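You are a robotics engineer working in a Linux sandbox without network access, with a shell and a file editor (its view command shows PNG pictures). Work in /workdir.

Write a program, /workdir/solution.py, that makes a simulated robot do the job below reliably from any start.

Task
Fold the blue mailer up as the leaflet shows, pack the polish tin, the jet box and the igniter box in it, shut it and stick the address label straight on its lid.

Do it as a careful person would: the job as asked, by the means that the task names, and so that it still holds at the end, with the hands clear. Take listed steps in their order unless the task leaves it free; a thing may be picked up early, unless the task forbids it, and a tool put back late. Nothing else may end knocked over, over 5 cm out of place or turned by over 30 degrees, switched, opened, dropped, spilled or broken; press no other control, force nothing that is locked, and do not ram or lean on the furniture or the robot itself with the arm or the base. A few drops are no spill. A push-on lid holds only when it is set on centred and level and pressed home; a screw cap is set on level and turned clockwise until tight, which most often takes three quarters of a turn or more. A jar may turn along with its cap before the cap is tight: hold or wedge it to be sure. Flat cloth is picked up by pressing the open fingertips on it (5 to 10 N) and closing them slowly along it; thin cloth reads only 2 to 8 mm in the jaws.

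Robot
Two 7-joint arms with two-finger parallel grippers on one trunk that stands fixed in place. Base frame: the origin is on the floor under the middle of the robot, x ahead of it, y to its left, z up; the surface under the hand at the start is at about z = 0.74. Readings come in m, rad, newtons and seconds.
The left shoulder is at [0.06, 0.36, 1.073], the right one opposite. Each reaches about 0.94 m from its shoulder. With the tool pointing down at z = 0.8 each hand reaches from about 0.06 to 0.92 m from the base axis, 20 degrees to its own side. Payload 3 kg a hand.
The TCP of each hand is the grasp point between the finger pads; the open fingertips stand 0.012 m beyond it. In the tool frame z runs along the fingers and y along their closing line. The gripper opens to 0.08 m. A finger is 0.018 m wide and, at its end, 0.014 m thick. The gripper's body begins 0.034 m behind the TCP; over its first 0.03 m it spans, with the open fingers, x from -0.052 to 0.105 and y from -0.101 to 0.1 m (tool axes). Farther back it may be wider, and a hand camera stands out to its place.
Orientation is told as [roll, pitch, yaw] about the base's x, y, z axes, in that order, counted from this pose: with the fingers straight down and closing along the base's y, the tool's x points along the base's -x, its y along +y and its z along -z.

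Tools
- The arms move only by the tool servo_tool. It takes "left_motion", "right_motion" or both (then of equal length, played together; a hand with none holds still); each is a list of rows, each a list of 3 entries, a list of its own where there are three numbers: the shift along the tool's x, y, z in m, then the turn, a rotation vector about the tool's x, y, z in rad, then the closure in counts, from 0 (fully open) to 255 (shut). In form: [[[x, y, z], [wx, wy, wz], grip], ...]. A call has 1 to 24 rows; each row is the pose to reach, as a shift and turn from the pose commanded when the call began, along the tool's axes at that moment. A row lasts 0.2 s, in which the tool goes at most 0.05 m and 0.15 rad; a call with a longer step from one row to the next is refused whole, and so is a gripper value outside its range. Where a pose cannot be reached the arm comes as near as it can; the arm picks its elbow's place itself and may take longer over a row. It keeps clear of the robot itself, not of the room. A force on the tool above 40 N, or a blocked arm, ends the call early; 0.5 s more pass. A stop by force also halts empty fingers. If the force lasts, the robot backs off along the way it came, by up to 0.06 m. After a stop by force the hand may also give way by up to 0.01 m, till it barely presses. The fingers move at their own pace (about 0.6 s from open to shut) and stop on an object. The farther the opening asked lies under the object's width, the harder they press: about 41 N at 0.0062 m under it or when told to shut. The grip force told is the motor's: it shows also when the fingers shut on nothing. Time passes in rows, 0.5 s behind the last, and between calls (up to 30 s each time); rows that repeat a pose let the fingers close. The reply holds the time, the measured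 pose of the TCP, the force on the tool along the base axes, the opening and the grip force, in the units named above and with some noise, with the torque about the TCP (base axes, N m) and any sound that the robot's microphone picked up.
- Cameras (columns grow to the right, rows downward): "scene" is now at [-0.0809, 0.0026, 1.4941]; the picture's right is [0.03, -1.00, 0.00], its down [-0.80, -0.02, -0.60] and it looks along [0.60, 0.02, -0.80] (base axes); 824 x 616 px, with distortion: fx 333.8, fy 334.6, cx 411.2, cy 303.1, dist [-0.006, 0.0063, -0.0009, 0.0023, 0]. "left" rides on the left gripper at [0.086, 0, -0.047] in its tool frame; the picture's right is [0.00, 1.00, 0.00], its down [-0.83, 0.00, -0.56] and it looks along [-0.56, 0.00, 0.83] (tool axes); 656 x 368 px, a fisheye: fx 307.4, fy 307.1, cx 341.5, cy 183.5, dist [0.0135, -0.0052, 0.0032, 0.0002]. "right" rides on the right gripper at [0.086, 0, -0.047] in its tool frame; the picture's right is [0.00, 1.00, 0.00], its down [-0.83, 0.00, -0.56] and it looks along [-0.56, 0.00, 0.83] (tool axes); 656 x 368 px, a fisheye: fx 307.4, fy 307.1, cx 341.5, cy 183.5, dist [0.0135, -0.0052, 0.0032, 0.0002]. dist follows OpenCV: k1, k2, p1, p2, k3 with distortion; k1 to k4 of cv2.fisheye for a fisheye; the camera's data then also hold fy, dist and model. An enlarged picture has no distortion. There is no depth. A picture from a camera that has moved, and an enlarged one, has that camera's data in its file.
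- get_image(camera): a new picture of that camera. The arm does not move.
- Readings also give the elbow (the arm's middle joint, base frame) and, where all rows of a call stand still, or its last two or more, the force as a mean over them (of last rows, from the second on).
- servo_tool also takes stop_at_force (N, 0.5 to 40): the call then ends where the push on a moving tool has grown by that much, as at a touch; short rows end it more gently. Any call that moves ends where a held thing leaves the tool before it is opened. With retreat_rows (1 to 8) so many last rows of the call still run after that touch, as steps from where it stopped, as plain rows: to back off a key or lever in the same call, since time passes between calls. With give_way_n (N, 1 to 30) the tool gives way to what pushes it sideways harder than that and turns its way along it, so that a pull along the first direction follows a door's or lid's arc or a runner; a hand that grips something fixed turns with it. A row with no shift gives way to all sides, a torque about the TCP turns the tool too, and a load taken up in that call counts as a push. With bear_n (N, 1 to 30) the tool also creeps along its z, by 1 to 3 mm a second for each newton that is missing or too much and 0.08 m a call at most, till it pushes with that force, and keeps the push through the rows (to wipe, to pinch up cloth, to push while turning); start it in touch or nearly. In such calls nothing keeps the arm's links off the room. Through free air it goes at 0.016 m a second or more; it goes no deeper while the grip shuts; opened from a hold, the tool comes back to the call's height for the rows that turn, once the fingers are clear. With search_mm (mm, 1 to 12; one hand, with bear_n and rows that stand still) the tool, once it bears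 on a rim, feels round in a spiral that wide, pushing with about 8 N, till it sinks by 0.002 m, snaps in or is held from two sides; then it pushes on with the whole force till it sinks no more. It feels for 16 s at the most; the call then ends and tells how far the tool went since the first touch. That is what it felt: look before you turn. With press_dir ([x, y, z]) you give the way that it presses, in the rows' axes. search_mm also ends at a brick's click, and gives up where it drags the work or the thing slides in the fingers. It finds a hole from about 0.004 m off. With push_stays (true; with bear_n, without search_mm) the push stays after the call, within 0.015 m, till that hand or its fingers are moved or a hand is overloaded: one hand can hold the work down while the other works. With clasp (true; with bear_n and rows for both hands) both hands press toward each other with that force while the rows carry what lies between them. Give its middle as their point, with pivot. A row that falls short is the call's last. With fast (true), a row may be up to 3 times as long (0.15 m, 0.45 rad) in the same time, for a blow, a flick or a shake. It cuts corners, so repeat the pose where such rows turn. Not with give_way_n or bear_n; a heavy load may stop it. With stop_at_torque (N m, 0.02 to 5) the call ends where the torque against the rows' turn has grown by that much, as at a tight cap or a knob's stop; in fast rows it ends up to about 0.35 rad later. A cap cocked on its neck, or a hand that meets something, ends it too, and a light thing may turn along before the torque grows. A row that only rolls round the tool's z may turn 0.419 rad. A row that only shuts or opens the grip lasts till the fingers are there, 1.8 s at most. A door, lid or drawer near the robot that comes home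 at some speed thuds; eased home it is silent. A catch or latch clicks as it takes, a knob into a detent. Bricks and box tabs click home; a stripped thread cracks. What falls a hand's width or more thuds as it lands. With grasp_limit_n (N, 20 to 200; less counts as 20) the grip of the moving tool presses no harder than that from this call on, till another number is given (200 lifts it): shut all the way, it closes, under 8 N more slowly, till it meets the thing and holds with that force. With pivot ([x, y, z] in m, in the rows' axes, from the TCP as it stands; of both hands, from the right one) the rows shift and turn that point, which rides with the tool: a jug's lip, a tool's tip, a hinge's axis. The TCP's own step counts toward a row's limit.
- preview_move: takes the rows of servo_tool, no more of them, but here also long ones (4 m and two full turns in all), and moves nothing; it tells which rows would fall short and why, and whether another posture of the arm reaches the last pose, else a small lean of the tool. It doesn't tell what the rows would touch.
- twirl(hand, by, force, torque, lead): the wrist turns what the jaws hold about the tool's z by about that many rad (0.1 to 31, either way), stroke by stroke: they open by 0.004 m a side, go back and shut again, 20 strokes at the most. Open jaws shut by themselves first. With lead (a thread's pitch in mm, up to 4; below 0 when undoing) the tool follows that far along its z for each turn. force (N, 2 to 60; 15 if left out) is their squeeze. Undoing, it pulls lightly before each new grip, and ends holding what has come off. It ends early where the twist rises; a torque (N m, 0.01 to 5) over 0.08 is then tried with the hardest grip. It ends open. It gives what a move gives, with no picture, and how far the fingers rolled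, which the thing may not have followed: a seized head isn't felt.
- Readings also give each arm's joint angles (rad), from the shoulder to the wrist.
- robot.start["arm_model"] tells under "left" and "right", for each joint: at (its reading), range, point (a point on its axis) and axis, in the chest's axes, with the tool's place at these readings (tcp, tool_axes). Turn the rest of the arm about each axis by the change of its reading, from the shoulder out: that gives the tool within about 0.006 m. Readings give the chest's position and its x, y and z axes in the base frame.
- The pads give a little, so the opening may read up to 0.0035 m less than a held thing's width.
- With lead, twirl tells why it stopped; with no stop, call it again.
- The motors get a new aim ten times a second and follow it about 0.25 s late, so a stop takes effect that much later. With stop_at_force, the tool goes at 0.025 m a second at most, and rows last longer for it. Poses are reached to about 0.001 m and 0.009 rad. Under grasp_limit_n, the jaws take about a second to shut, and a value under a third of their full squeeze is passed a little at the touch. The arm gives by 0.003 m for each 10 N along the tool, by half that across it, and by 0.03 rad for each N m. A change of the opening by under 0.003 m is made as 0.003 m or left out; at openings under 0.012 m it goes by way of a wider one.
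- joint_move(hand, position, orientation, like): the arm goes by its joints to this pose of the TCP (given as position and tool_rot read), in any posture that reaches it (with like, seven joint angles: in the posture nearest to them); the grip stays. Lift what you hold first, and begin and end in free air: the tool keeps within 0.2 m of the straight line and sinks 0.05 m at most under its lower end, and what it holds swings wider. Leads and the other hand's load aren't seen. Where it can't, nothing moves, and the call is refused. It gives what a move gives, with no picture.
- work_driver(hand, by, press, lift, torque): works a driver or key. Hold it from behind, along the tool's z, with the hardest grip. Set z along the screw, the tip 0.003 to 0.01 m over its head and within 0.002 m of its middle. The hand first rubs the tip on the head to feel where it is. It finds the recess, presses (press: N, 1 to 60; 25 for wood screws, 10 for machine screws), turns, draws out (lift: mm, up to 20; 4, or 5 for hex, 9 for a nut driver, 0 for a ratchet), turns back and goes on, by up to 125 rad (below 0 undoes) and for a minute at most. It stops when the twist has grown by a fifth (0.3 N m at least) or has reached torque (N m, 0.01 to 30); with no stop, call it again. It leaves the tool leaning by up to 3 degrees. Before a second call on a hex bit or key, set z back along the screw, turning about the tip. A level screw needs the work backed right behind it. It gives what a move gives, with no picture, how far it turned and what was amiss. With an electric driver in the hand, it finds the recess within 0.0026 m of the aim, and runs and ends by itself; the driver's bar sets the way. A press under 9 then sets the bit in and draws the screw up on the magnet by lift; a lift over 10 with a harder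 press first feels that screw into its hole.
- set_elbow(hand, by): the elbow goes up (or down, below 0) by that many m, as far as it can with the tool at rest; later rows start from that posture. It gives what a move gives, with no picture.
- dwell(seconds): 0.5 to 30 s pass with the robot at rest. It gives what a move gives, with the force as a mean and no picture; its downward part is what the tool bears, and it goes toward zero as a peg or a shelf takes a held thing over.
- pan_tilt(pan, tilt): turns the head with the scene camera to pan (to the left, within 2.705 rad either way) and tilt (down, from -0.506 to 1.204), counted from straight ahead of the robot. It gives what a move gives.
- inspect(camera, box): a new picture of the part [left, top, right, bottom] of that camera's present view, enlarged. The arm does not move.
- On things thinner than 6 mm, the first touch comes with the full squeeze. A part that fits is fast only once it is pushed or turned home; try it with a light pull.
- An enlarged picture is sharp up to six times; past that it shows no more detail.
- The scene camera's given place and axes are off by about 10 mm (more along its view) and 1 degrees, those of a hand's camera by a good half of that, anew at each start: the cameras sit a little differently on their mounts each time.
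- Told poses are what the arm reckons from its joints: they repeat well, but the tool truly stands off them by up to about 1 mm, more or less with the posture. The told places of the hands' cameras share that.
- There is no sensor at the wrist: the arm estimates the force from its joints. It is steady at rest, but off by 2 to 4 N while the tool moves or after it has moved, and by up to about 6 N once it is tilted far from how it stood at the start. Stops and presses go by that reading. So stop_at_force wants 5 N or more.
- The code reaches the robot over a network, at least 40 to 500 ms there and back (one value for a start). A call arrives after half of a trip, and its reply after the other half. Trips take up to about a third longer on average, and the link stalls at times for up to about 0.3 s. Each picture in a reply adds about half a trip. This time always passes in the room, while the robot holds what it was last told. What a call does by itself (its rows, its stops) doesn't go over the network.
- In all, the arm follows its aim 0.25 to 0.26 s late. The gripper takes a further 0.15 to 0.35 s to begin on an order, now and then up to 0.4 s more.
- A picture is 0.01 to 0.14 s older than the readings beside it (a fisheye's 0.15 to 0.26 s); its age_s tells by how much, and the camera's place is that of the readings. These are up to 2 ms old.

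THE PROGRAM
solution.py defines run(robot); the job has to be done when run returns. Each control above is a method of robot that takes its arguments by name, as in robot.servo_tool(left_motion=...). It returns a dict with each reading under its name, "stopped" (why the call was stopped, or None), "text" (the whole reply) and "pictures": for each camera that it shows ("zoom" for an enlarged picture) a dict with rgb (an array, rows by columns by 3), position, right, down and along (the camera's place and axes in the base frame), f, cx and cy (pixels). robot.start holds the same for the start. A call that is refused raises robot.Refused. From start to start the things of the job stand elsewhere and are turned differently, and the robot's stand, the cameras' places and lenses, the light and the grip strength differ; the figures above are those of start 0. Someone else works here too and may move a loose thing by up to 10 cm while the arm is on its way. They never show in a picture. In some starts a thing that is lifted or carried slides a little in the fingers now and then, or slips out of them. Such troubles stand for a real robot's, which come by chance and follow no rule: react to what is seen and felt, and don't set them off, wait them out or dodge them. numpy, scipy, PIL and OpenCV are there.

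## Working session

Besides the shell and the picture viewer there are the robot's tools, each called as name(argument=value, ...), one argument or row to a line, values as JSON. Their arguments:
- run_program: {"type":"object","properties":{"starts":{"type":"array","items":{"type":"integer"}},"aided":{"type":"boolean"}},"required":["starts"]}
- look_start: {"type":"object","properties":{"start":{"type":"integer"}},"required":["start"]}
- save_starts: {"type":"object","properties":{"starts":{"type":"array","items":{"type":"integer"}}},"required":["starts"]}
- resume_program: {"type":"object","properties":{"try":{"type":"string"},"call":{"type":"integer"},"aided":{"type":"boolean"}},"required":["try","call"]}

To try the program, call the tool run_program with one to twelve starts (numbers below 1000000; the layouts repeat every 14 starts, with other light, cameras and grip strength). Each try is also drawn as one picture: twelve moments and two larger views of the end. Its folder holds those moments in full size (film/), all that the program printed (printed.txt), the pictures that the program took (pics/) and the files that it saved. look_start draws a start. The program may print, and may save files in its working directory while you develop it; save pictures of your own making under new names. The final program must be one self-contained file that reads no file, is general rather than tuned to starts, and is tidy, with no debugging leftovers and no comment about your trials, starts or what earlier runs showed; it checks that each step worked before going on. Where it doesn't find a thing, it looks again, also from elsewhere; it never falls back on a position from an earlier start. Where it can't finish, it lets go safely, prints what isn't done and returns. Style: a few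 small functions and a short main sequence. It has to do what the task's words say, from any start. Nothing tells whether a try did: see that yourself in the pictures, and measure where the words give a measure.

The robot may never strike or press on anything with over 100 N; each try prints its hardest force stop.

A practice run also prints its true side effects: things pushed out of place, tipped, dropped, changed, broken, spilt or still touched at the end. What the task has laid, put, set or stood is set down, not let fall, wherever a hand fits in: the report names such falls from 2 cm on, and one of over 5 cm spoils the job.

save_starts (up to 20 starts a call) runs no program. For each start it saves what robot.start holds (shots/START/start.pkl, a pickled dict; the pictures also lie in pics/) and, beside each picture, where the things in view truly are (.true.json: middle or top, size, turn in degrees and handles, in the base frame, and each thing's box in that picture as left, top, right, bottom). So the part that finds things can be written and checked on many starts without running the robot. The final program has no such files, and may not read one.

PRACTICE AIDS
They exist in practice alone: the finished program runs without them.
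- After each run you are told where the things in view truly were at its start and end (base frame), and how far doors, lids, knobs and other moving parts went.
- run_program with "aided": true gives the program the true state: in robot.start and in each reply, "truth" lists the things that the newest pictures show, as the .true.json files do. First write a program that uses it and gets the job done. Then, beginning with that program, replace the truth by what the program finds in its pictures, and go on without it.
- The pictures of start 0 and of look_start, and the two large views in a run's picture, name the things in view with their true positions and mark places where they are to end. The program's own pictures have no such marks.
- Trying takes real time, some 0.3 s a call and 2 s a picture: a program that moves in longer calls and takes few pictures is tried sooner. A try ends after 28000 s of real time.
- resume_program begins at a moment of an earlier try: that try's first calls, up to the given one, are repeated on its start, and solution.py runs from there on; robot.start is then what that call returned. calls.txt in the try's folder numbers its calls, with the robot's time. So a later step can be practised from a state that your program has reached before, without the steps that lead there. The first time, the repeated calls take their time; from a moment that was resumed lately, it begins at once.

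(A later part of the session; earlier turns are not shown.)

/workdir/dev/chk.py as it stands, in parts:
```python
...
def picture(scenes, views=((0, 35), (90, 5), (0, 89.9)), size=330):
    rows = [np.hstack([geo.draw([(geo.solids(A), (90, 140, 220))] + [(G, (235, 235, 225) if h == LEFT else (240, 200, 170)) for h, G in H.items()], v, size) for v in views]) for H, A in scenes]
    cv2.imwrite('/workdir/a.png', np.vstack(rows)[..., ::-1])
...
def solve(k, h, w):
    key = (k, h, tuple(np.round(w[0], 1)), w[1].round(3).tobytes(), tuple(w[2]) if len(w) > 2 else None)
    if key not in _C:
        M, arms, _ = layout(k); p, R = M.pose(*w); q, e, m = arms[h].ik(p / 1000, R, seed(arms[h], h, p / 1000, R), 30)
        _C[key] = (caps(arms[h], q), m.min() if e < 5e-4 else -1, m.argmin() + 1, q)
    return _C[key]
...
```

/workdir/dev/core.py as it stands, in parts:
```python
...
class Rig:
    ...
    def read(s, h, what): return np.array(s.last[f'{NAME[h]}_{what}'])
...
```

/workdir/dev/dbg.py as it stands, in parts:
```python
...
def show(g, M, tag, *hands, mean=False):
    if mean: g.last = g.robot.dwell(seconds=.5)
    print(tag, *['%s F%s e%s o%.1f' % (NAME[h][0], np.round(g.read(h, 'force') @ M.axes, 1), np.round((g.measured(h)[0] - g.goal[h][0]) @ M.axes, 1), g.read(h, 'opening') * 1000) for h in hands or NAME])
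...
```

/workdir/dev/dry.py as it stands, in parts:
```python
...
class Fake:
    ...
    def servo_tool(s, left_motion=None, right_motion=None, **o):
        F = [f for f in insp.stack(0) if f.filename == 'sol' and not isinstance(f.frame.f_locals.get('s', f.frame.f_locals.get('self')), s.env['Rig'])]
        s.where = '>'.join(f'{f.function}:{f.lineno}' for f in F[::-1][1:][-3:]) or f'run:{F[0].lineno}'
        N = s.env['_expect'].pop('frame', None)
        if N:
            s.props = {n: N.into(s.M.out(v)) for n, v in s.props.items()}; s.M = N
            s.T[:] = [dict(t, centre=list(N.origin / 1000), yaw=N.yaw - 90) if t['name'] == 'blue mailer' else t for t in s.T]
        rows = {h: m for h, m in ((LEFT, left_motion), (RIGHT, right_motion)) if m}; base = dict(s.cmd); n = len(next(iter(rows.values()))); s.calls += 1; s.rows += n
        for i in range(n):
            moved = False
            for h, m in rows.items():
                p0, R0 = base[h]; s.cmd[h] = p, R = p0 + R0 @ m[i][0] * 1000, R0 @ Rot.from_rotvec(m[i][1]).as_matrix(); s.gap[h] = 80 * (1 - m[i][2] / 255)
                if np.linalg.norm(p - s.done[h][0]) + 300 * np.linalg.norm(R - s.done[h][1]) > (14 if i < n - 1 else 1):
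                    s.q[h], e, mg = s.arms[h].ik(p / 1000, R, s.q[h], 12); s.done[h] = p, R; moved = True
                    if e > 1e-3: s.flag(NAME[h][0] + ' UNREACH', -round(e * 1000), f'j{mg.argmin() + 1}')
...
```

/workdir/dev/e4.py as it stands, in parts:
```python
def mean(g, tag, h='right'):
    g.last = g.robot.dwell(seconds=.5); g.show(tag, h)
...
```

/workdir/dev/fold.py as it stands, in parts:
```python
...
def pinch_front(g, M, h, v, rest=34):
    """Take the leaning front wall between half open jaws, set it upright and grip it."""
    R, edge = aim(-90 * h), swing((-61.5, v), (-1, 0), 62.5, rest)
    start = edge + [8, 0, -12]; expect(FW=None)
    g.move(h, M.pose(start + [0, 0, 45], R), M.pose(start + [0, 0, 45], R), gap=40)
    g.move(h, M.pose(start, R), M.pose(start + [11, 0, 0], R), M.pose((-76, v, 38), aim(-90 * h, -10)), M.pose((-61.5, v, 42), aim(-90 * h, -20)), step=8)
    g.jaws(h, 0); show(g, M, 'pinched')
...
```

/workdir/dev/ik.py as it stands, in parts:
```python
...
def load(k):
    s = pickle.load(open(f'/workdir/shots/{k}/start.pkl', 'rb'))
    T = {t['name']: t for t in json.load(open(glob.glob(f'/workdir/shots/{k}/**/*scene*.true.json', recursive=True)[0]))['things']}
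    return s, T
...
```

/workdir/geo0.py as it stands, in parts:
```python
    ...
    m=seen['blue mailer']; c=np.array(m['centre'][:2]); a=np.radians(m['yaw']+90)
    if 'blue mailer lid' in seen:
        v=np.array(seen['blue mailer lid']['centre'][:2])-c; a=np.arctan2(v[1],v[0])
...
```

```bash
cd /workdir
python3 - <<'E'
import pickle, numpy as np, cv2
L=pickle.load(open('runs/084_start4/log.pkl','rb')); print(list(L))
pic=lambda t:next(iter(L[t]['pictures'].values()))
print({k:v for k,v in pic('wz').items() if k!='rgb'}, pic('wz')['rgb'].shape); print({k:v for k,v in pic('jet box low').items() if k!='rgb'})
tags=['left0','left2','right0','right2','polish tin','jet box','jet box low','label wrist','wz']
ims=[cv2.resize(pic(t)['rgb'],(560,314),interpolation=cv2.INTER_AREA) for t in tags]+[cv2.resize(pic(t)['rgb'],(560,416),interpolation=cv2.INTER_AREA) for t in ('blank','wide','label')]
cv2.imwrite('a.png',np.vstack([np.hstack(ims[i:i+3]) for i in range(0,12,3)])[...,::-1])
E
```

```text
['start', 'scene', 'blank', 'wide', 'label', 'left0', 'left1', 'left2', 'polish tin', 'jet box', 'jet box low', 'wz', 'igniter box', 'right0', 'right1', 'right2', 'label wrist']
{'position': array([0.3981, 0.4864, 0.8487]), 'right': array([0.4981, 0.8672, 0.0018]), 'down': array([ 0.7153, -0.4119,  0.5646]), 'along': array([ 0.4903, -0.2799, -0.8255]), 'f': 574.9, 'cx': 305.8, 'cy': 264.9, 'age_s': 0.194} (656, 656, 3)
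{'position': array([0.398 , 0.4864, 0.8488]), 'right': array([0.4981, 0.8672, 0.0019]), 'down': array([ 0.7152, -0.412 ,  0.5646]), 'along': array([ 0.4904, -0.2798, -0.8255]), 'f': 307.4, 'cx': 341.5, 'cy': 183.5, 'fy': 307.1, 'dist': array([ 0.0135, -0.0052,  0.0032,  0.0002]), 'model': 'fisheye', 'age_s': 0.194}
```

View /workdir/a.png

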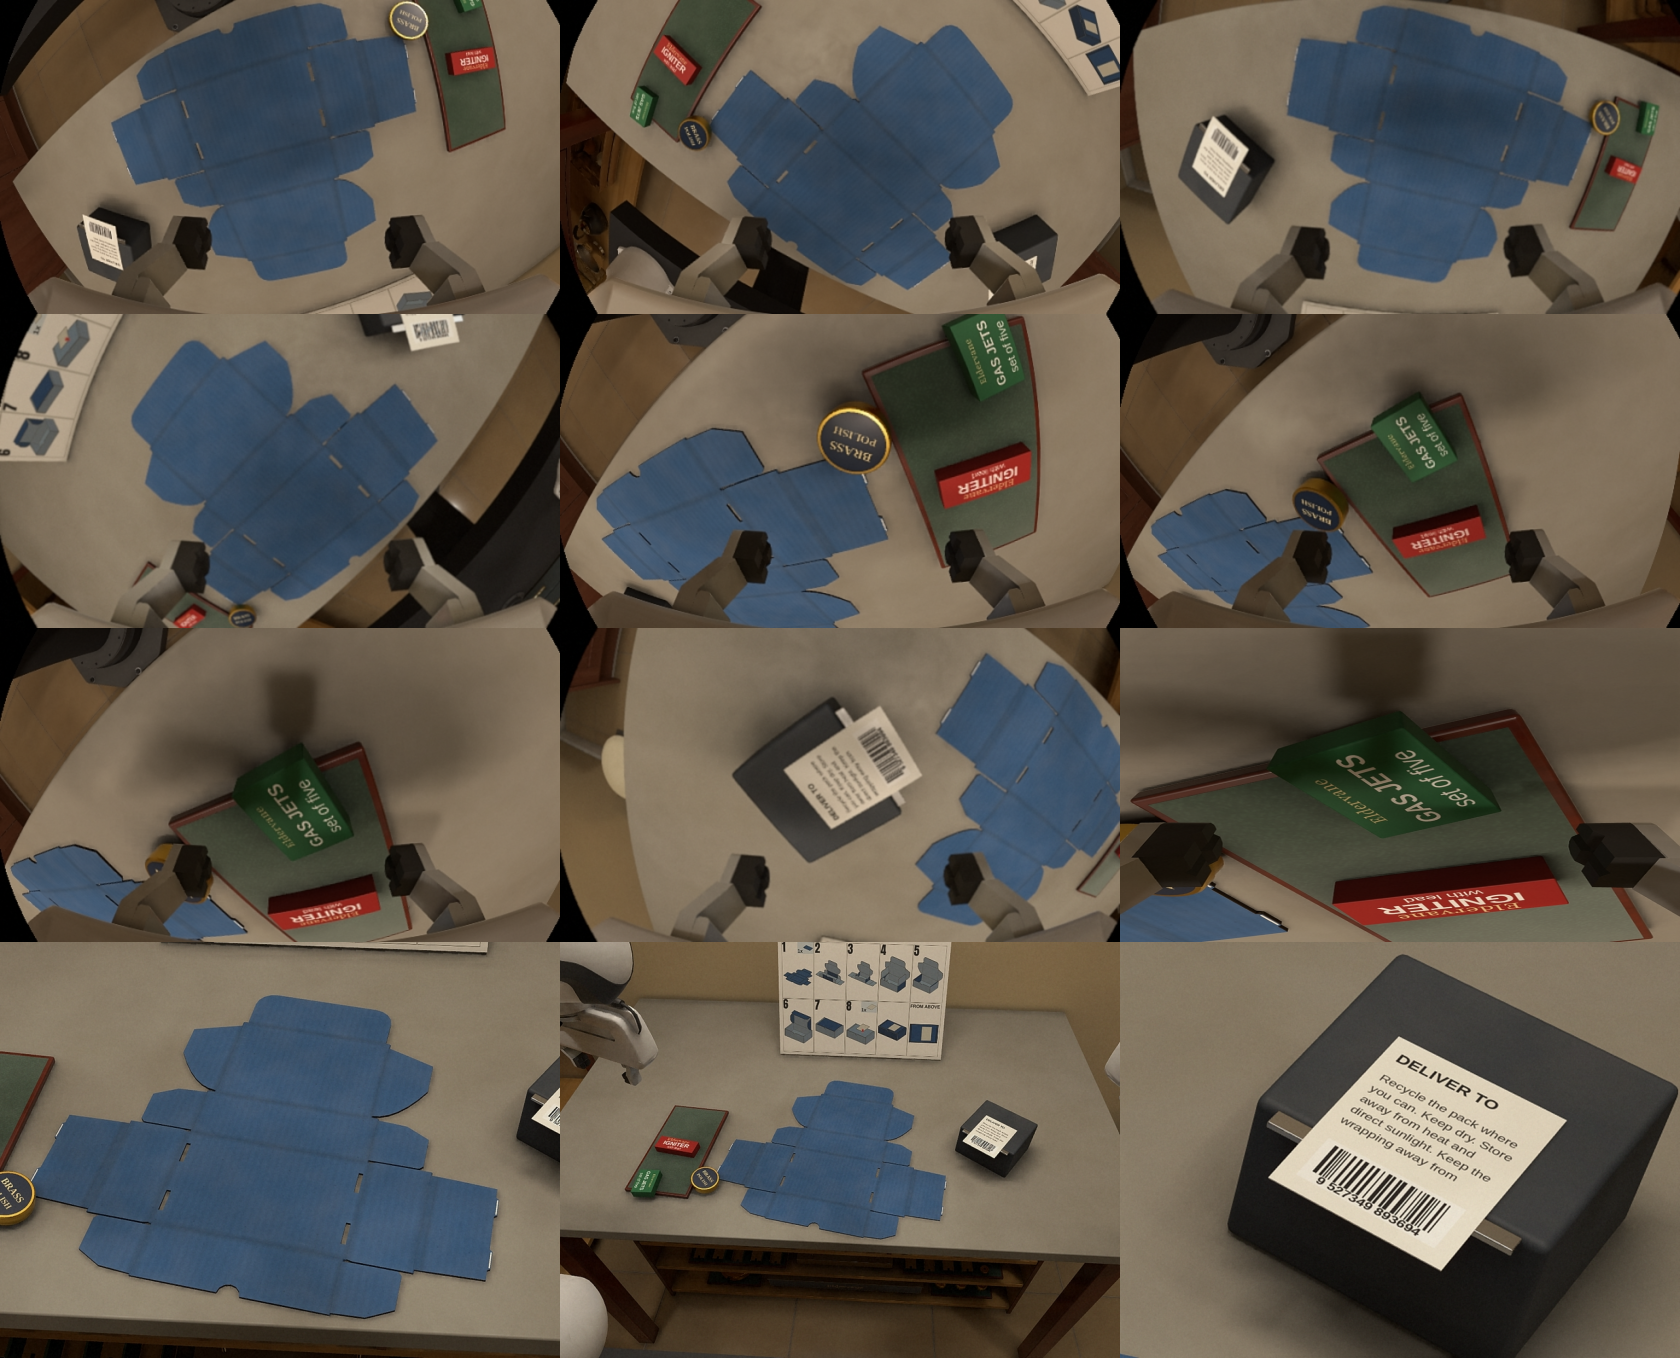

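```bash
cd /workdir && mkdir -p src && cat > src/1geo.py <<'E'
"""Folds the blue mailer, packs it, shuts it and labels it.

Lengths are in mm and angles in degrees. A thing's own frame has u ahead, v to the left and z up; a hand is also the sign
of its side. The hinges of the mailer are named as its panels, and count from 0 in the flat blank.
"""
import re

import cv2
import numpy as np
from scipy.spatial.transform import Rotation

LEFT, RIGHT = 1, -1
NAME = {LEFT: 'left', RIGHT: 'right'}
DOWN = np.diag([-1., 1., -1.])
UP = np.array([0., 0., 1.])
TIP = (0, 0, 12)
LENS = (86, 0, -47)


class Trouble(Exception):
    """A step did not work."""


# ---------------------------------------------------------------- geometry

def sin(degrees):
    return np.sin(np.radians(degrees))


def cos(degrees):
    return np.cos(np.radians(degrees))


def turn(axis, degrees):
    c, s, i = cos(degrees), sin(degrees), 'xyz'.index(axis)
    return np.roll([[1, 0, 0], [0, c, -s], [0, s, c]], (i, i), (0, 1))


def aim(yaw=0, lean=0, roll=0):
    """Tool axes: at yaw 0 the camera is on the robot's side, lean raises the camera, roll tips the closing line."""
    return turn('z', yaw) @ turn('y', lean) @ turn('x', roll) @ DOWN


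class Frame:
    def __init__(self, origin, axes):
        self.origin, self.axes = np.array(origin, float), axes

    def out(self, points):
        return self.origin + np.asarray(points, float) @ self.axes.T

    def into(self, points):
        return (np.asarray(points, float) - self.origin) @ self.axes

    def turned(self, about, axis, degrees):
        axes = self.axes @ turn(axis, degrees)
        return Frame(self.out(about) - axes @ about, axes)

    def pose(self, place, tool, point=TIP):
        """The hand's pose that brings a point of the tool to a place in this frame."""
        return self.out(np.asarray(place, float) - tool @ point), self.axes @ tool

    def carry(self, goal, pose):
        """Where a hand's pose goes when this frame is taken to the goal."""
        return (goal.out(self.into(pose[0])), goal.axes @ self.axes.T @ pose[1], *pose[2:])


def frame(state):
    axes = turn('z', state['yaw']) @ turn('y', state.get('pitch', 0)) @ turn('x', state.get('roll', 0))
    return Frame([state[k] for k in 'xyz'], axes)


E
cat > src/2see.py <<'E'
# ---------------------------------------------------------------- seeing

class View:
    """A picture and its camera. A state holds each camera's mounting error under (camera, 0..5)."""

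    def __init__(self, picture, camera):
        self.picture, self.camera = picture, camera
        self.rgb = cv2.GaussianBlur(picture['rgb'].astype(np.float32), (0, 0), .7)
        self.told = Frame(np.array(picture['position']) * 1000, np.column_stack([picture[k] for k in ('right', 'down', 'along')]))

    def eye(self, state):
        error = [state.get((self.camera, i), 0.) for i in range(6)]
        return Frame(self.told.out(error[:3]), self.told.axes @ Rotation.from_rotvec(np.radians(error[3:])).as_matrix())

    def project(self, state, points):
        p, lens = self.eye(state).into(points), self.picture
        flat, k = p[..., :2] / np.maximum(p[..., 2:], 1), lens.get('dist', np.zeros(5))
        q = (flat ** 2).sum(-1, keepdims=True) + 1e-12
        if lens.get('model') == 'fisheye':
            angle = np.arctan(np.sqrt(q))
            flat = flat * angle * np.polyval([*k[::-1], 1], angle ** 2) / np.sqrt(q)
        else:
            skew = np.array([k[3], k[2]])
            flat = flat * (1 + k[0] * q + k[1] * q * q + 2 * (flat @ skew)[..., None]) + skew * q
        return flat * [lens['f'], lens.get('fy', lens['f'])] + [lens['cx'], lens['cy']]

    def colours(self, pixels):
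        return cv2.remap(self.rgb, pixels.astype(np.float32), None, cv2.INTER_LINEAR, borderValue=(np.nan,) * 3)


class Shape:
    """A thing of one colour, as a tree of convex panels: name -> (parent, hinge's middle, way out, corners, cut edges)."""

    def __init__(self, panels, tint, thickness=0, spacing=4):
        self.panels, self.tint, self.half, rows = panels, tint, thickness / 2, []
        self.sides = []
        for i, (_, _, _, corners, cut) in enumerate(panels.values()):
            a = np.array(corners, float)
            along = np.roll(a, -1, 0) - a
            outward = along[:, ::-1] * [1, -1] / np.hypot(*along.T)[:, None]
            outward *= np.sign(((a - a.mean(0)) * outward).sum(1))[:, None]
            self.sides.append((outward, (a * outward).sum(1)))
            for j, count in enumerate(np.ceil(np.hypot(*along.T) / spacing)):
                rows += [(i, j in cut, *(a[j] + along[j] * k / count), 0, *outward[j], 0) for k in np.arange(.5, count)]
        rows = np.array(rows)
        self.owner, self.cut, self.points, self.outward = rows[:, 0].astype(int), rows[:, 1] > 0, rows[:, 2:5], rows[:, 5:]

    def frames(self, state):
        found = {None: frame(state)}
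        for name, (parent, hinge, way, _, _) in self.panels.items():
            axes = found[parent].axes @ turn('z', way) @ turn('y', -state.get(name, 0))
            found[name] = Frame(found[parent].out((*hinge, 0 if parent else self.half)), axes)
        return list(found.values())[1:]

    def edges(self, state, eye):
        """Points along the edges of the faces that are turned to the eye, and the way out of the face at each."""
        frames = self.frames(state)
        origins, axes = np.array([f.origin for f in frames]), np.array([f.axes for f in frames])
        origins += axes[..., 2] * self.half * np.sign(((eye - origins) * axes[..., 2]).sum(1))[:, None]
        spun = lambda vectors: np.einsum('nij,nj->ni', axes[self.owner], vectors)
        return origins[self.owner] + spun(self.points), spun(self.outward)

    def depth(self, state, eye, points):
        """How far behind each point the eye's ray meets the thing first."""
        nearest = np.full(len(points), np.inf)
        for panel, (outward, limit) in zip(self.frames(state), self.sides):
            start, rays = panel.into(eye), (points - eye) @ panel.axes
            share = (np.sign(start[2]) * self.half - start[2]) / (rays[:, 2] + 1e-9)
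            inside = ((start[:2] + share[:, None] * rays[:, :2]) @ outward.T <= limit).all(1) & (share > 0)
            nearest[inside] = np.minimum(nearest, share)[inside]
        return (nearest - 1) * np.linalg.norm(points - eye, axis=1)

    def outline(self, state, eye):
        """The edges, and which of them show from the eye as a border of the thing's colour."""
        points, outward = self.edges(state, eye)
        rim = self.cut & ((self.half == 0) | (((eye - points) * outward).sum(1) > .3 * np.linalg.norm(eye - points, axis=1)))
        free = np.isinf(self.depth(state, eye, points + outward * (1 + self.half)))
        return points, outward, (rim | free) & (self.depth(state, eye, points) > -2)


def match(shape, view, state, reach):
    """For the edge points that should show: their index, the picture's normal there, and the nearest border of the colour."""
    points, outward, shown = shape.outline(state, view.eye(state).origin)
    pixels = view.project(state, points)
    normal = view.project(state, points + outward) - pixels
    tangent = view.project(state, points + shape.tangents(state)) - pixels
    across = tangent[:, ::-1] * [1, -1] / (np.hypot(*tangent.T)[:, None] + 1e-9)
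    across *= np.sign((across * normal).sum(1))[:, None]
    steps = np.arange(-reach - 2, reach + 2.1, .5)
    tint = shape.tint(view.colours(pixels[:, None] + across[:, None] * steps[:, None]))
    shown &= np.isfinite(tint[:, len(steps) // 2])
    border = (tint[:, 4:-5] > 0) & (tint[:, 5:-4] <= 0) & (tint[:, :-9] > 0)
    nearest = np.where(border, np.abs(steps[4:-5] + .25), np.inf).argmin(1)
    window = nearest[:, None] + np.arange(9)
    fall = np.nan_to_num(np.take_along_axis(-np.diff(tint), window, 1)).clip(0) ** 2 + 1e-12
    offset = np.where(border.any(1), (fall * (steps[window] + .25)).sum(1) / fall.sum(1), np.nan)
    return np.flatnonzero(shown), across[shown], (pixels + across * offset[:, None])[shown], offset[shown]


def fit(shape, views, start, spread, reaches=(16, 8, 8, 4, 4, 3)):
    """Varies the entries named in spread, held toward start by those spreads, till the edges lie on those in the views."""
    names, scale, change = list(spread), np.array(list(spread.values()), float), np.zeros(len(spread))
    varied = lambda change: {**start, **{n: start.get(n, 0) + d for n, d in zip(names, change * scale)}}
    for reach in reaches:
        found = [[a[np.isfinite(m[3])] for a in m] for m in (match(shape, view, varied(change), reach) for view in views)]

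        def misses(change):
            state = varied(change)
            return np.concatenate([((view.project(state, shape.edges(state, view.eye(state).origin)[0][index]) - border) * across).sum(1)
                                   for view, (index, across, border, _) in zip(views, found)])
        miss = misses(change)
        slope = np.column_stack([(misses(change + step) - miss) / 1e-3 for step in np.eye(len(names)) * 1e-3])
        step = np.zeros(len(names))
        for width in reach / np.array([1, 2, 3, 4, 4]):
            weighted = slope.T / (1 + ((miss + slope @ step) / width) ** 2) ** 2 / width ** 2 / 3
            step = -np.linalg.solve(weighted @ slope + np.eye(len(names)), weighted @ miss + change)
        change = change + step
    return varied(change)


def support(shape, view, state, panels=None):
    """How many of the edge points that should show lie on a border of the colour, and how many should show."""
    index, _, _, offset = match(shape, view, state, 2)
    if panels:
        offset = offset[np.isin(shape.owner[index], [list(shape.panels).index(name) for name in panels])]
    return np.isfinite(offset).sum(), len(offset)


def ground(centre, half, cell):
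    """A level square grid of points around a centre."""
    ticks = np.arange(-(half // cell), half // cell + 1) * cell
    return np.stack([*np.meshgrid(ticks, ticks, indexing='ij'), np.zeros((len(ticks),) * 2)], -1) + centre


def search(shape, view, state, radius, yaws, size=60, cell=2):
    """The place and turn within a radius where the thing's silhouette covers its colour best, and a score up to 1."""
    centre, eye, best = frame(state).origin, view.eye(state).origin, (-1, state)
    seen = (shape.tint(view.colours(view.project(state, ground(centre, radius + size, cell)))) > 0).astype(np.float32)
    patch = ground(centre, size, cell)
    for yaw in yaws:
        inside = np.isfinite(shape.depth({**state, 'yaw': yaw}, eye, patch.reshape(-1, 3))).reshape(patch.shape[:2]).astype(np.float32)
        band = cv2.dilate(inside, cv2.getStructuringElement(cv2.MORPH_ELLIPSE, (5, 5))) - inside
        scores = cv2.matchTemplate(seen, inside / inside.sum() - band / band.sum(), cv2.TM_CCORR)
        x, y = centre[:2] + (np.array(np.unravel_index(scores.argmax(), scores.shape)) - (len(scores) - 1) / 2) * cell
        best = max(best, (scores.max(), {**state, 'x': x, 'y': y, 'yaw': yaw}), key=lambda pair: pair[0])
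    return best[1], best[0]


E
python3 - <<'E'
s=open('/workdir/src/2see.py').read()
s=s.replace("""the way out of the face at each.\"\"\"""","""at each the ways out of the face and along its edge.\"\"\"""").replace("and at each","and at each")
s=s.replace("return origins[self.owner] + spun(self.points), spun(self.outward)","return origins[self.owner] + spun(self.points), spun(self.outward), spun(np.cross(UP, self.outward))")
s=s.replace("points, outward = self.edges(state, eye)","points, outward, along = self.edges(state, eye)").replace("return points, outward, (rim | free)","return points, outward, along, (rim | free)")
s=s.replace("points, outward, shown = shape.outline","points, outward, along, shown = shape.outline").replace("points + shape.tangents(state)","points + along")
open('/workdir/src/2see.py','w').write(s)
E
cat > src/3things.py <<'E'
def tint(*weights):
    """A measure that is positive on one colour, and on neither black nor grey."""
    return lambda rgb: rgb @ np.array(weights[:3], np.float32) - weights[3]


def oblong(length, half_width, start=0):
    return [(start, -half_width), (length, -half_width), (length, half_width), (start, half_width)]


def mailer_panels():
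    ear = [(0, -28.5), (4, -29.5), (53, -29.5), (56, -26.5), (56, 15), (32, 27), (0, 28.5)]
    wing = [(0, 3), (10, 4), (20, 10), (37, 28), (53, 54), (53, 96), (0, 115)]
    flap = [(0, -83), (40, -83), (51, -76), (56, -62), (56, 62), (51, 76), (40, 83), (0, 83)]
    inner = [(0, -59.5), (62, -57), (65, -45), (65, 45), (62, 57), (0, 59.5)]
    flipped = lambda corners, sign: [(t, sign * w) for t, w in corners]
    panels = {'base': (None, (0, 0), 0, oblong(61.5, 98, -61.5), []),
              'front wall': ('base', (-61.5, 0), 180, oblong(62.5, 96.5), [1]),
              'back wall': ('base', (61.5, 0), 0, oblong(63, 96.5), []),
              'lid': ('back wall', (63, 0), 0, oblong(119.6, 88.5), []),
              'tuck flap': ('lid', (119.6, 0), 0, flap, range(7))}
    for h, side in NAME.items():
        panels.update({f'{side} front ear': ('front wall', (32.2, -h * 95), -h * 90, flipped(ear, h), range(6)),
                       f'{side} back ear': ('back wall', (32.2, h * 95), h * 90, flipped(ear, -h), range(6)),
                       f'{side} wing': ('lid', (0, h * 87), h * 90, flipped(wing, -h), range(6)),
                       f'{side} wall': ('base', (0, h * 98.3), h * 90, oblong(63.1, 63.5), [0, 2]),
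                       f'{side} wall top': (f'{side} wall', (63.1, 0), 0, oblong(6.8, 59.5), [0, 2]),
                       f'{side} inner wall': (f'{side} wall top', (6.8, 0), 0, inner, range(5))})
    return panels


MAILER = Shape(mailer_panels(), tint(-.55, -.5, .95, 2), 3)
E
cat > dev/v.py <<'E'
import pickle, glob, time, json, sys
for f in sorted(glob.glob('/workdir/src/[123]*.py')): exec(compile(open(f).read(), f, 'exec'))
def logs(pat='084_start*'): return {d.split('start')[-1]: pickle.load(open(d + '/log.pkl', 'rb')) for d in sorted(glob.glob('/workdir/runs/' + pat))}
def vw(r):
    (k, p), = r['pictures'].items(); return View(p, k if k != 'zoom' else 'scene')
def truth(*rs): return {t['name']: t for r in rs for t in r['truth'] if 'centre' in t}
def overlay(shape, view, state, reach=3, scale=1):
    im = cv2.resize((255 * (view.picture['rgb'] / 255) ** .75).astype(np.uint8), None, fx=scale, fy=scale, interpolation=cv2.INTER_CUBIC)
    index, across, border, off = match(shape, view, state, reach); px = view.project(state, shape.edges(state, view.eye(state).origin)[0][index])
    for p, o in zip(px, off): cv2.circle(im, tuple(np.round(((p + .5) * scale - .5) * 8).astype(int)), 8, (0, 255, 0) if np.isfinite(o) else (255, 0, 0), -1, cv2.LINE_AA, 3)
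    return im
def sheet(ims, cols, w=None, labels=None):
    w = w or ims[0].shape[1]; ims = [cv2.resize(i, (w, i.shape[0] * w // i.shape[1]), interpolation=cv2.INTER_AREA) for i in ims]; h = max(i.shape[0] for i in ims)
    W = np.zeros((-(-len(ims) // cols) * h, cols * w, 3), np.uint8)
    for k, i in enumerate(ims):
        if labels: cv2.putText(i, str(labels[k]), (3, 14), 0, .45, (255, 255, 0), 1, cv2.LINE_AA)
        W[k // cols * h:k // cols * h + len(i), k % cols * w:k % cols * w + w] = i
    cv2.imwrite('/workdir/a.png', W[..., ::-1])
CAMS = {(c, i): (10 if i < 3 else 1) for c in ('scene', 'left', 'right') for i in range(6)}
def calib(L, tags=('left0', 'left2', 'right0', 'right2', 'blank')):
    s, score = search(MAILER, vw(L['scene']), dict(x=500, y=0, z=740, yaw=0), 300, range(-24, 25, 3), 330, 5)
    views = [vw(L[t]) for t in tags]
    return fit(MAILER, views, s, {**CAMS, 'x': 50, 'y': 50, 'z': 3, 'yaw': 5}, (40, 30, 20, 12, 8, 5, 3, 3, 2)), views, s, score
E
cat > dev/t.py <<'E'
exec(open('/workdir/dev/v.py').read())
np.set_printoptions(precision=2, suppress=True, linewidth=200)
for k, L in logs().items():
    t0 = time.time(); s, views, s0, score = calib(L); T = truth(*L.values())
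    F = frame(s); print(k, 'score %.2f' % score, 't %.1f' % (time.time() - t0), np.array([s0[n] for n in ('x', 'y', 'yaw')]), np.array([s[n] for n in ('x', 'y', 'z', 'yaw')]), T['blue mailer']['centre'], T['blue mailer']['yaw'] + 90, [support(MAILER, v, s) for v in views])
    print('   ', *[np.array([s[c, i] for i in range(6)]) for c in ('scene', 'left', 'right')])
    print('   ', *[F.into(np.array(T['blue mailer ' + n]['centre']) * 1000)[:2] for n in ('left inner wall', 'right inner wall', 'lid', 'front wall') if 'blue mailer ' + n in T])
    if k == '6':
        v = views[-1]; G = F.out(ground((90, 0, 3), 240, .3)[::-1, ::-1]); top = np.nan_to_num(v.colours(v.project(s, G))).astype(np.uint8); top = (255 * (top / 255) ** .7).astype(np.uint8)
        P = F.into(MAILER.edges(s, v.eye(s).origin)[0])
        for p in P: cv2.circle(top, (int(round((800 - p[1] / .3) * 8)), int(round((800 - (p[0] - 90) / .3) * 8))), 10, (255, 0, 0), -1, cv2.LINE_AA, 3)
        cv2.imwrite('/workdir/a.png', top[80:1540, :, ::-1])
E
python3 dev/t.py
```

```text
11 score 0.89 t 4.0 [495. -50.   9.] [519.12 -55.89 740.07   8.17] [0.519, -0.056, 0.741] 8.0 [(np.int64(436), 493), (np.int64(420), 521), (np.int64(345), 507), (np.int64(275), 521), (np.int64(379), 547)]
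    [ 5.96  3.75 -8.8   1.35  0.11  0.41] [ 6.24 -0.07  5.62  0.53 -0.73 -0.39] [-4.37 -3.79 -3.29  0.74  0.52  0.08]
    [ -0.85 199.03] [  -0.41 -199.08] [183.71  -0.22] [-93.19  -0.88]
4 score 0.59 t 2.4 [520.  90.  -9.] [522.05  83.63 739.06  -9.2 ] [0.522, 0.085, 0.742] -10.0 [(np.int64(442), 493), (np.int64(403), 521), (np.int64(428), 493), (np.int64(402), 521), (np.int64(338), 547)]
    [14.82 -6.77 26.95 -0.48 -0.61 -0.57] [  0.86   8.87 -12.45   0.37  -0.49  -0.56] [ -7.92   5.31 -11.59   0.7    1.18  -0.34]
    [  0.97 200.1 ] [  -2.34 -198.55] [184.5   -1.14] [-93.49   1.45]
6 score 0.90 t 2.9 [560.  -5.   0.] [564.92  15.29 739.83   0.88] [0.565, 0.017, 0.741] 1.0 [(np.int64(425), 498), (np.int64(406), 521), (np.int64(433), 507), (np.int64(420), 521), (np.int64(357), 548)]
    [ -0.73 -11.02   7.01  -0.31  -1.     0.11] [ 4.93 -0.84 -7.49 -0.11 -1.02 -0.8 ] [ 7.82 -1.61  6.61  0.29  0.56  0.15]
    [  1.17 200.71] [   0.03 -198.32] [185.12   0.86] [-91.91   1.12]
8 score 0.92 t 2.9 [ 375. -160.    0.] [ 365.77 -164.28  738.56   -0.79] [0.366, -0.165, 0.741] -1.0 [(np.int64(435), 493), (np.int64(414), 521), (np.int64(424), 487), (np.int64(405), 521), (np.int64(346), 547)]
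    [ 3.49  0.55 -9.61 -0.43  0.33 -0.79] [  4.1    4.84 -10.39   0.21   0.02   0.51] [-2.92  1.41  3.45  0.09  0.63  0.37]
    [  0.49 198.3 ] [  -0.02 -199.74] [184.26  -1.18] [-92.78  -0.  ]
```

View /workdir/a.png

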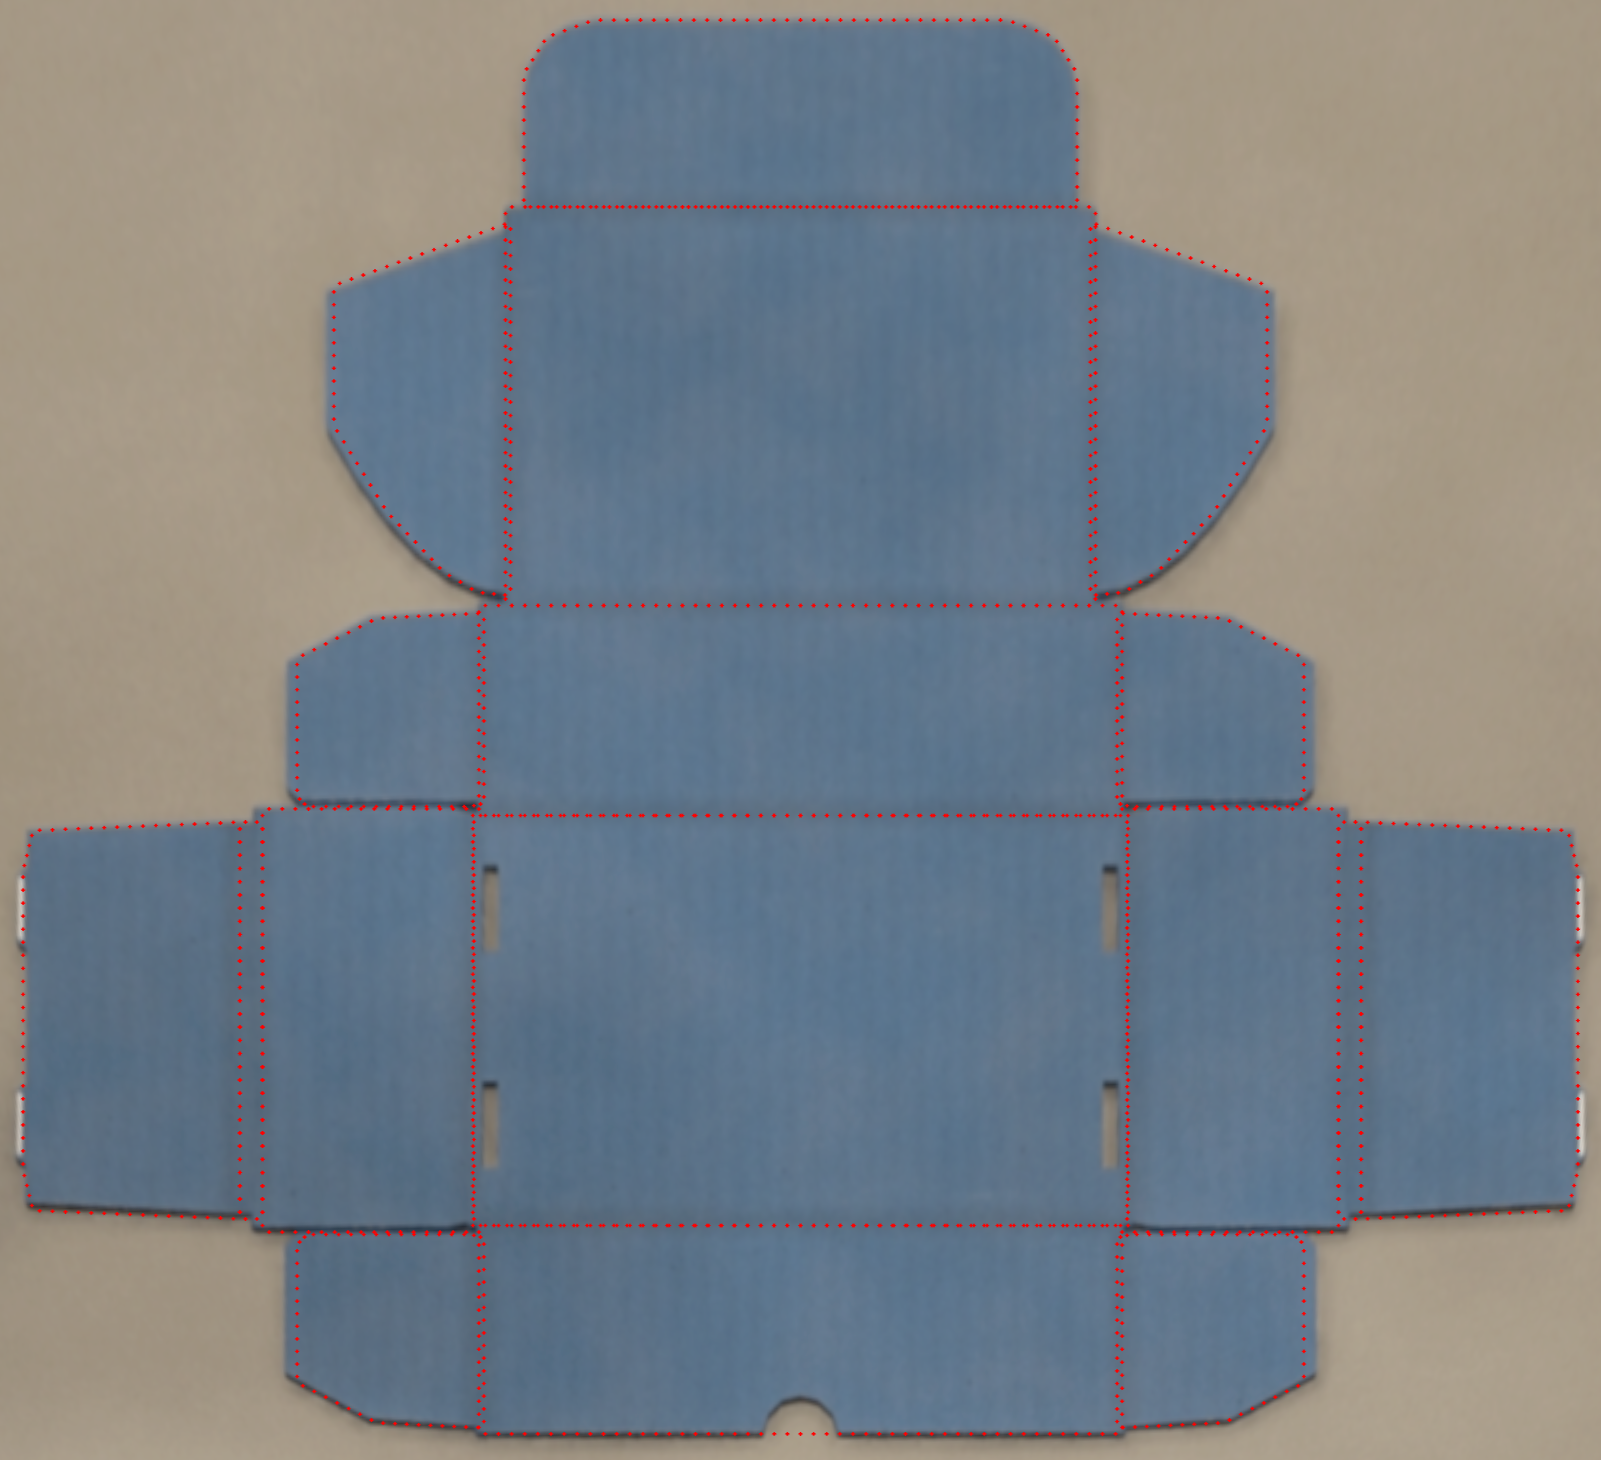

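```bash
cd /workdir && cat > dev/refine.py <<'E'
exec(open('/workdir/dev/v.py').read())
np.set_printoptions(precision=1, suppress=True, linewidth=200)
rows=[]; out=[]
for k, L in logs().items():
    s, views, s0, score = calib(L, ('left0','left1','left2','right0','right1','right2','blank')); T = truth(*L.values()); F=frame(s)
    d=np.mean([F.into(np.array(T[n]['centre'])*1000)[:2]-c for n,c in (('blue mailer',(0,0)),('blue mailer left inner wall',(0,199.3)),('blue mailer right inner wall',(0,-199.3)),('blue mailer lid',(184.3,0)),('blue mailer front wall',(-92.7,0)))],0)
    print(k, np.array([s[n] for n in ('x','y','z','yaw')]), d, [int(100*np.divide(*support(MAILER,v,s))) for v in views])
    for v in views:
        index, across, border, off = match(MAILER, v, s, 6); P,O,_=MAILER.edges(s, v.eye(s).origin)
        g=((v.project(s,P+O)-v.project(s,P))[index]*across).sum(1); rows+=[(i,o/q,v.camera=='scene') for i,o,q in zip(index,off,g) if np.isfinite(o)]
rows=np.array(rows); names=list(MAILER.panels); groups={}
for i in range(len(MAILER.points)):
    n=names[MAILER.owner[i]]; t,w=MAILER.points[i,:2]; o=MAILER.outward[i,:2].copy(); kind=n.replace('left ','').replace('right ','')
    sg={'left front ear':1,'right front ear':-1,'left back ear':-1,'right back ear':1,'left wing':-1,'right wing':1}.get(n, np.sign(w) or 1)
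    r=rows[rows[:,0]==i]
    for _,m,sc in r: groups.setdefault((kind,tuple(np.round(o*[1,sg],2)+0)),[]).append((t,w*sg,m,sc))
for (kind,o),G in groups.items():
    G=np.array(G)
    if len(G)<30: continue
    a=G[:,:2]@[o[1],-o[0]]; q=np.quantile(a,[0,.34,.66,1]); print(kind,np.array(o),*['%s:%.1f'%(G[m,:2].mean(0).round(),np.median(G[m,2])) for m in [(a>=q[j])&(a<=q[j+1]) for j in range(3)]], 'scene %.1f'%np.median(G[G[:,3]>0,2]) if G[:,3].any() else '')
E
python3 dev/refine.py
```

```text
11 [519.  -55.3 739.9   8. ] [-0.5 -0.8] [86, 85, 79, 71, 64, 53, 69]
4 [522.   83.5 739.3  -9.1] [-0.4  0.7] [89, 75, 77, 86, 76, 74, 61]
6 [565.2  15.5 740.1   0.9] [0.3 1. ] [80, 79, 76, 85, 86, 81, 65]
8 [ 366.  -164.2  738.8   -0.7] [-0.1 -0.8] [87, 74, 78, 87, 82, 78, 63]
front wall [0. 1.] [61. 96.]:-0.6 [61. 96.]:-0.6 [61. 96.]:-0.6 scene -1.2
front wall [1. 0.] [62. 81.]:0.1 [62. 52.]:0.1 [62. 22.]:0.1 scene 0.1
back wall [0. 1.] [61. 96.]:-0.5 [61. 96.]:-0.5 [61. 96.]:-0.5 scene 0.6
back wall [1. 0.] [63. 95.]:-0.2 [63. 93.]:0.1 [63. 91.]:0.3 scene 0.5
lid [0. 1.] [60. 88.]:-0.5 [114.  88.]:-0.5 [118.  88.]:-1.3 scene -0.0
lid [1. 0.] [120.  87.]:-1.0 [120.  87.]:-1.0 [120.  87.]:-1.0 scene -0.1
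tuck flap [0. 1.] [ 8. 83.]:-0.9 [20. 83.]:-0.9 [32. 83.]:-1.1 scene -0.0
tuck flap [0.5 0.8] [43. 81.]:-1.1 [46. 80.]:-0.5 [48. 78.]:-0.5 scene -0.3
tuck flap [0.9 0.3] [52. 72.]:-0.1 [54. 69.]:0.6 [55. 65.]:0.6 scene 0.3
tuck flap [1. 0.] [56. 50.]:0.5 [56. 30.]:0.4 [56. 11.]:0.4 scene -0.0
front ear [-0.2 -1. ] [  3. -29.]:-1.0 [  3. -29.]:-1.0 [  3. -29.]:-1.0 scene 0.2
front ear [ 0.7 -0.7] [ 55. -27.]:-0.0 [ 55. -27.]:-0.0 [ 55. -27.]:-0.2 scene 1.7
front ear [1. 0.] [56.  7.]:1.0 [56. -6.]:1.5 [ 56. -19.]:1.3 scene 2.9
front ear [0.5 0.9] [37. 24.]:-0.3 [44. 21.]:-0.6 [51. 18.]:-1.0 scene -0.1
front ear [0.1 1. ] [ 7. 28.]:-0.0 [16. 28.]:-0.2 [25. 27.]:-0.4 scene -0.2
back ear [-0.2 -1. ] [  3. -29.]:-2.3 [  3. -29.]:-2.3 [  3. -29.]:-2.2 scene -0.8
back ear [ 0.7 -0.7] [ 55. -27.]:-1.5 [ 55. -27.]:-1.5 [ 55. -27.]:-1.5 scene -1.0
back ear [1. 0.] [56.  7.]:0.8 [56. -6.]:1.0 [ 56. -19.]:0.9 scene 2.6
back ear [0.5 0.9] [37. 24.]:-0.1 [44. 21.]:-0.3 [51. 18.]:-0.6 scene 0.4
back ear [0.1 1. ] [ 7. 28.]:0.7 [16. 28.]:0.5 [25. 27.]:0.3 scene 0.7
wing [ 0.1 -1. ] [8. 4.]:-1.6 [7. 4.]:-1.7 [3. 3.]:-1.6 scene -0.5
wing [ 0.5 -0.9] [17.  8.]:-0.9 [15.  7.]:-0.9 [13.  6.]:-1.1 scene 0.2
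wing [ 0.7 -0.7] [33. 24.]:0.3 [28. 19.]:0.4 [24. 14.]:-0.0 scene 1.6
wing [ 0.8 -0.5] [50. 49.]:0.5 [45. 41.]:0.7 [40. 33.]:0.4 scene 2.4
wing [1. 0.] [53. 88.]:0.1 [53. 75.]:0.4 [53. 62.]:0.4 scene 1.9
wing [0.3 0.9] [ 11. 111.]:-1.5 [ 27. 105.]:-1.4 [ 42. 100.]:-1.4 scene -1.2
wall [0. 1.] [51. 64.]:-0.7 [57. 64.]:-0.3 [59. 64.]:-0.5 scene -0.4
wall [1. 0.] [63. 62.]:0.1 [63. 62.]:0.1 [63. 62.]:0.1 scene 2.6
wall top [0. 1.] [ 2. 60.]:-0.1 [ 4. 60.]:-0.5 [ 5. 60.]:-0.7 scene -0.1
inner wall [0. 1.] [12. 59.]:-0.6 [31. 58.]:-0.8 [50. 57.]:-1.1 scene -0.6
inner wall [1.  0.2] [63. 54.]:-2.4 [63. 51.]:-2.6 [64. 48.]:-3.2 scene -0.3
inner wall [1. 0.] [65. 36.]:-3.1 [65. 22.]:-3.3 [65.  9.]:-4.0 scene -0.8
```

```bash
cd /workdir && python3 - <<'E'
exec(open('/workdir/dev/v.py').read())
np.set_printoptions(precision=1, suppress=True, linewidth=200)
acc={}
for k,L in logs().items():
    T=truth(*L.values()); c=lambda n:np.array(T['blue mailer'+n]['centre'])*1000
    d=c(' left inner wall')-c(' right inner wall'); yaw=np.degrees(np.arctan2(-d[0],d[1])); F=Frame(c(''),turn('z',yaw))
    for n,t in T.items():
        if 'blue' in n: acc.setdefault(n.replace('left ','').replace('right ',''),[]).append([*np.abs(F.into(np.array(t['centre'])*1000)[:2]),*(np.array(t.get('size',[0,0,0]))*1000)])
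for n,a in acc.items(): print(n,np.mean(a,0))
L=logs()['11']; ims=[]
for t in ('left0','right0'):
    im=vw(L[t]).picture['rgb']; m=MAILER.tint(im.astype(np.float32))>0; ys,xs=np.nonzero(m); x=int(np.quantile(xs,.002)); y=int(np.median(ys[xs<x+4]))
    ims.append(cv2.resize(im[y-40:y+40,x-20:x+60],None,fx=8,fy=8,interpolation=cv2.INTER_NEAREST)); print(im[y,x-6:x+8].T, MAILER.tint(im[y,x-6:x+8].astype(float)))
E
```

```text
blue mailer [  0.   0. 196. 123.   3.]
blue mailer outer wall [  0.3 130.1   0.    0.    0. ]
blue mailer front ear [ 91.8 122.6   0.    0.    0. ]
blue mailer wall top [  0.3 164.9   0.    0.    0. ]
blue mailer inner wall [  0.3 199.2   0.    0.    0. ]
blue mailer front wall [92.8  0.7  0.   0.   0. ]
blue mailer back ear [ 91.7 122.5   0.    0.    0. ]
blue mailer back wall [93.3  0.3  0.   0.   0. ]
blue mailer lid wing [185.4 110.6   0.    0.    0. ]
blue mailer lid [184.4   0.5   0.    0.    0. ]
blue mailer tuck flap [272.2   0.2   0.    0.    0. ]
[[114 102 102 100  98 100 100  99  97  98 100 102  97  92]
 [122 123 127 125 122 124 124 124 123 124 125 127 124 119]
 [134 148 155 155 152 153 154 153 153 154 156 159 155 151]] [ 1.6 21.  25.6 27.7 27.5 26.3 27.3 26.9 28.5 28.4 28.7 29.4 29.9 31.3]
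[[192 131  93  89  91  88  88  87  85  88  89  90  82  78]
 [177 127  97  97 100  97  99  99  96 100 101 102  95  92]
 [164 126 106 111 116 114 115 115 113 116 117 117 112 109]] [-40.3 -17.9  -1.    6.    8.1   9.4   9.3   9.9  10.6   9.8   9.7   8.6  11.8  12.6]
```

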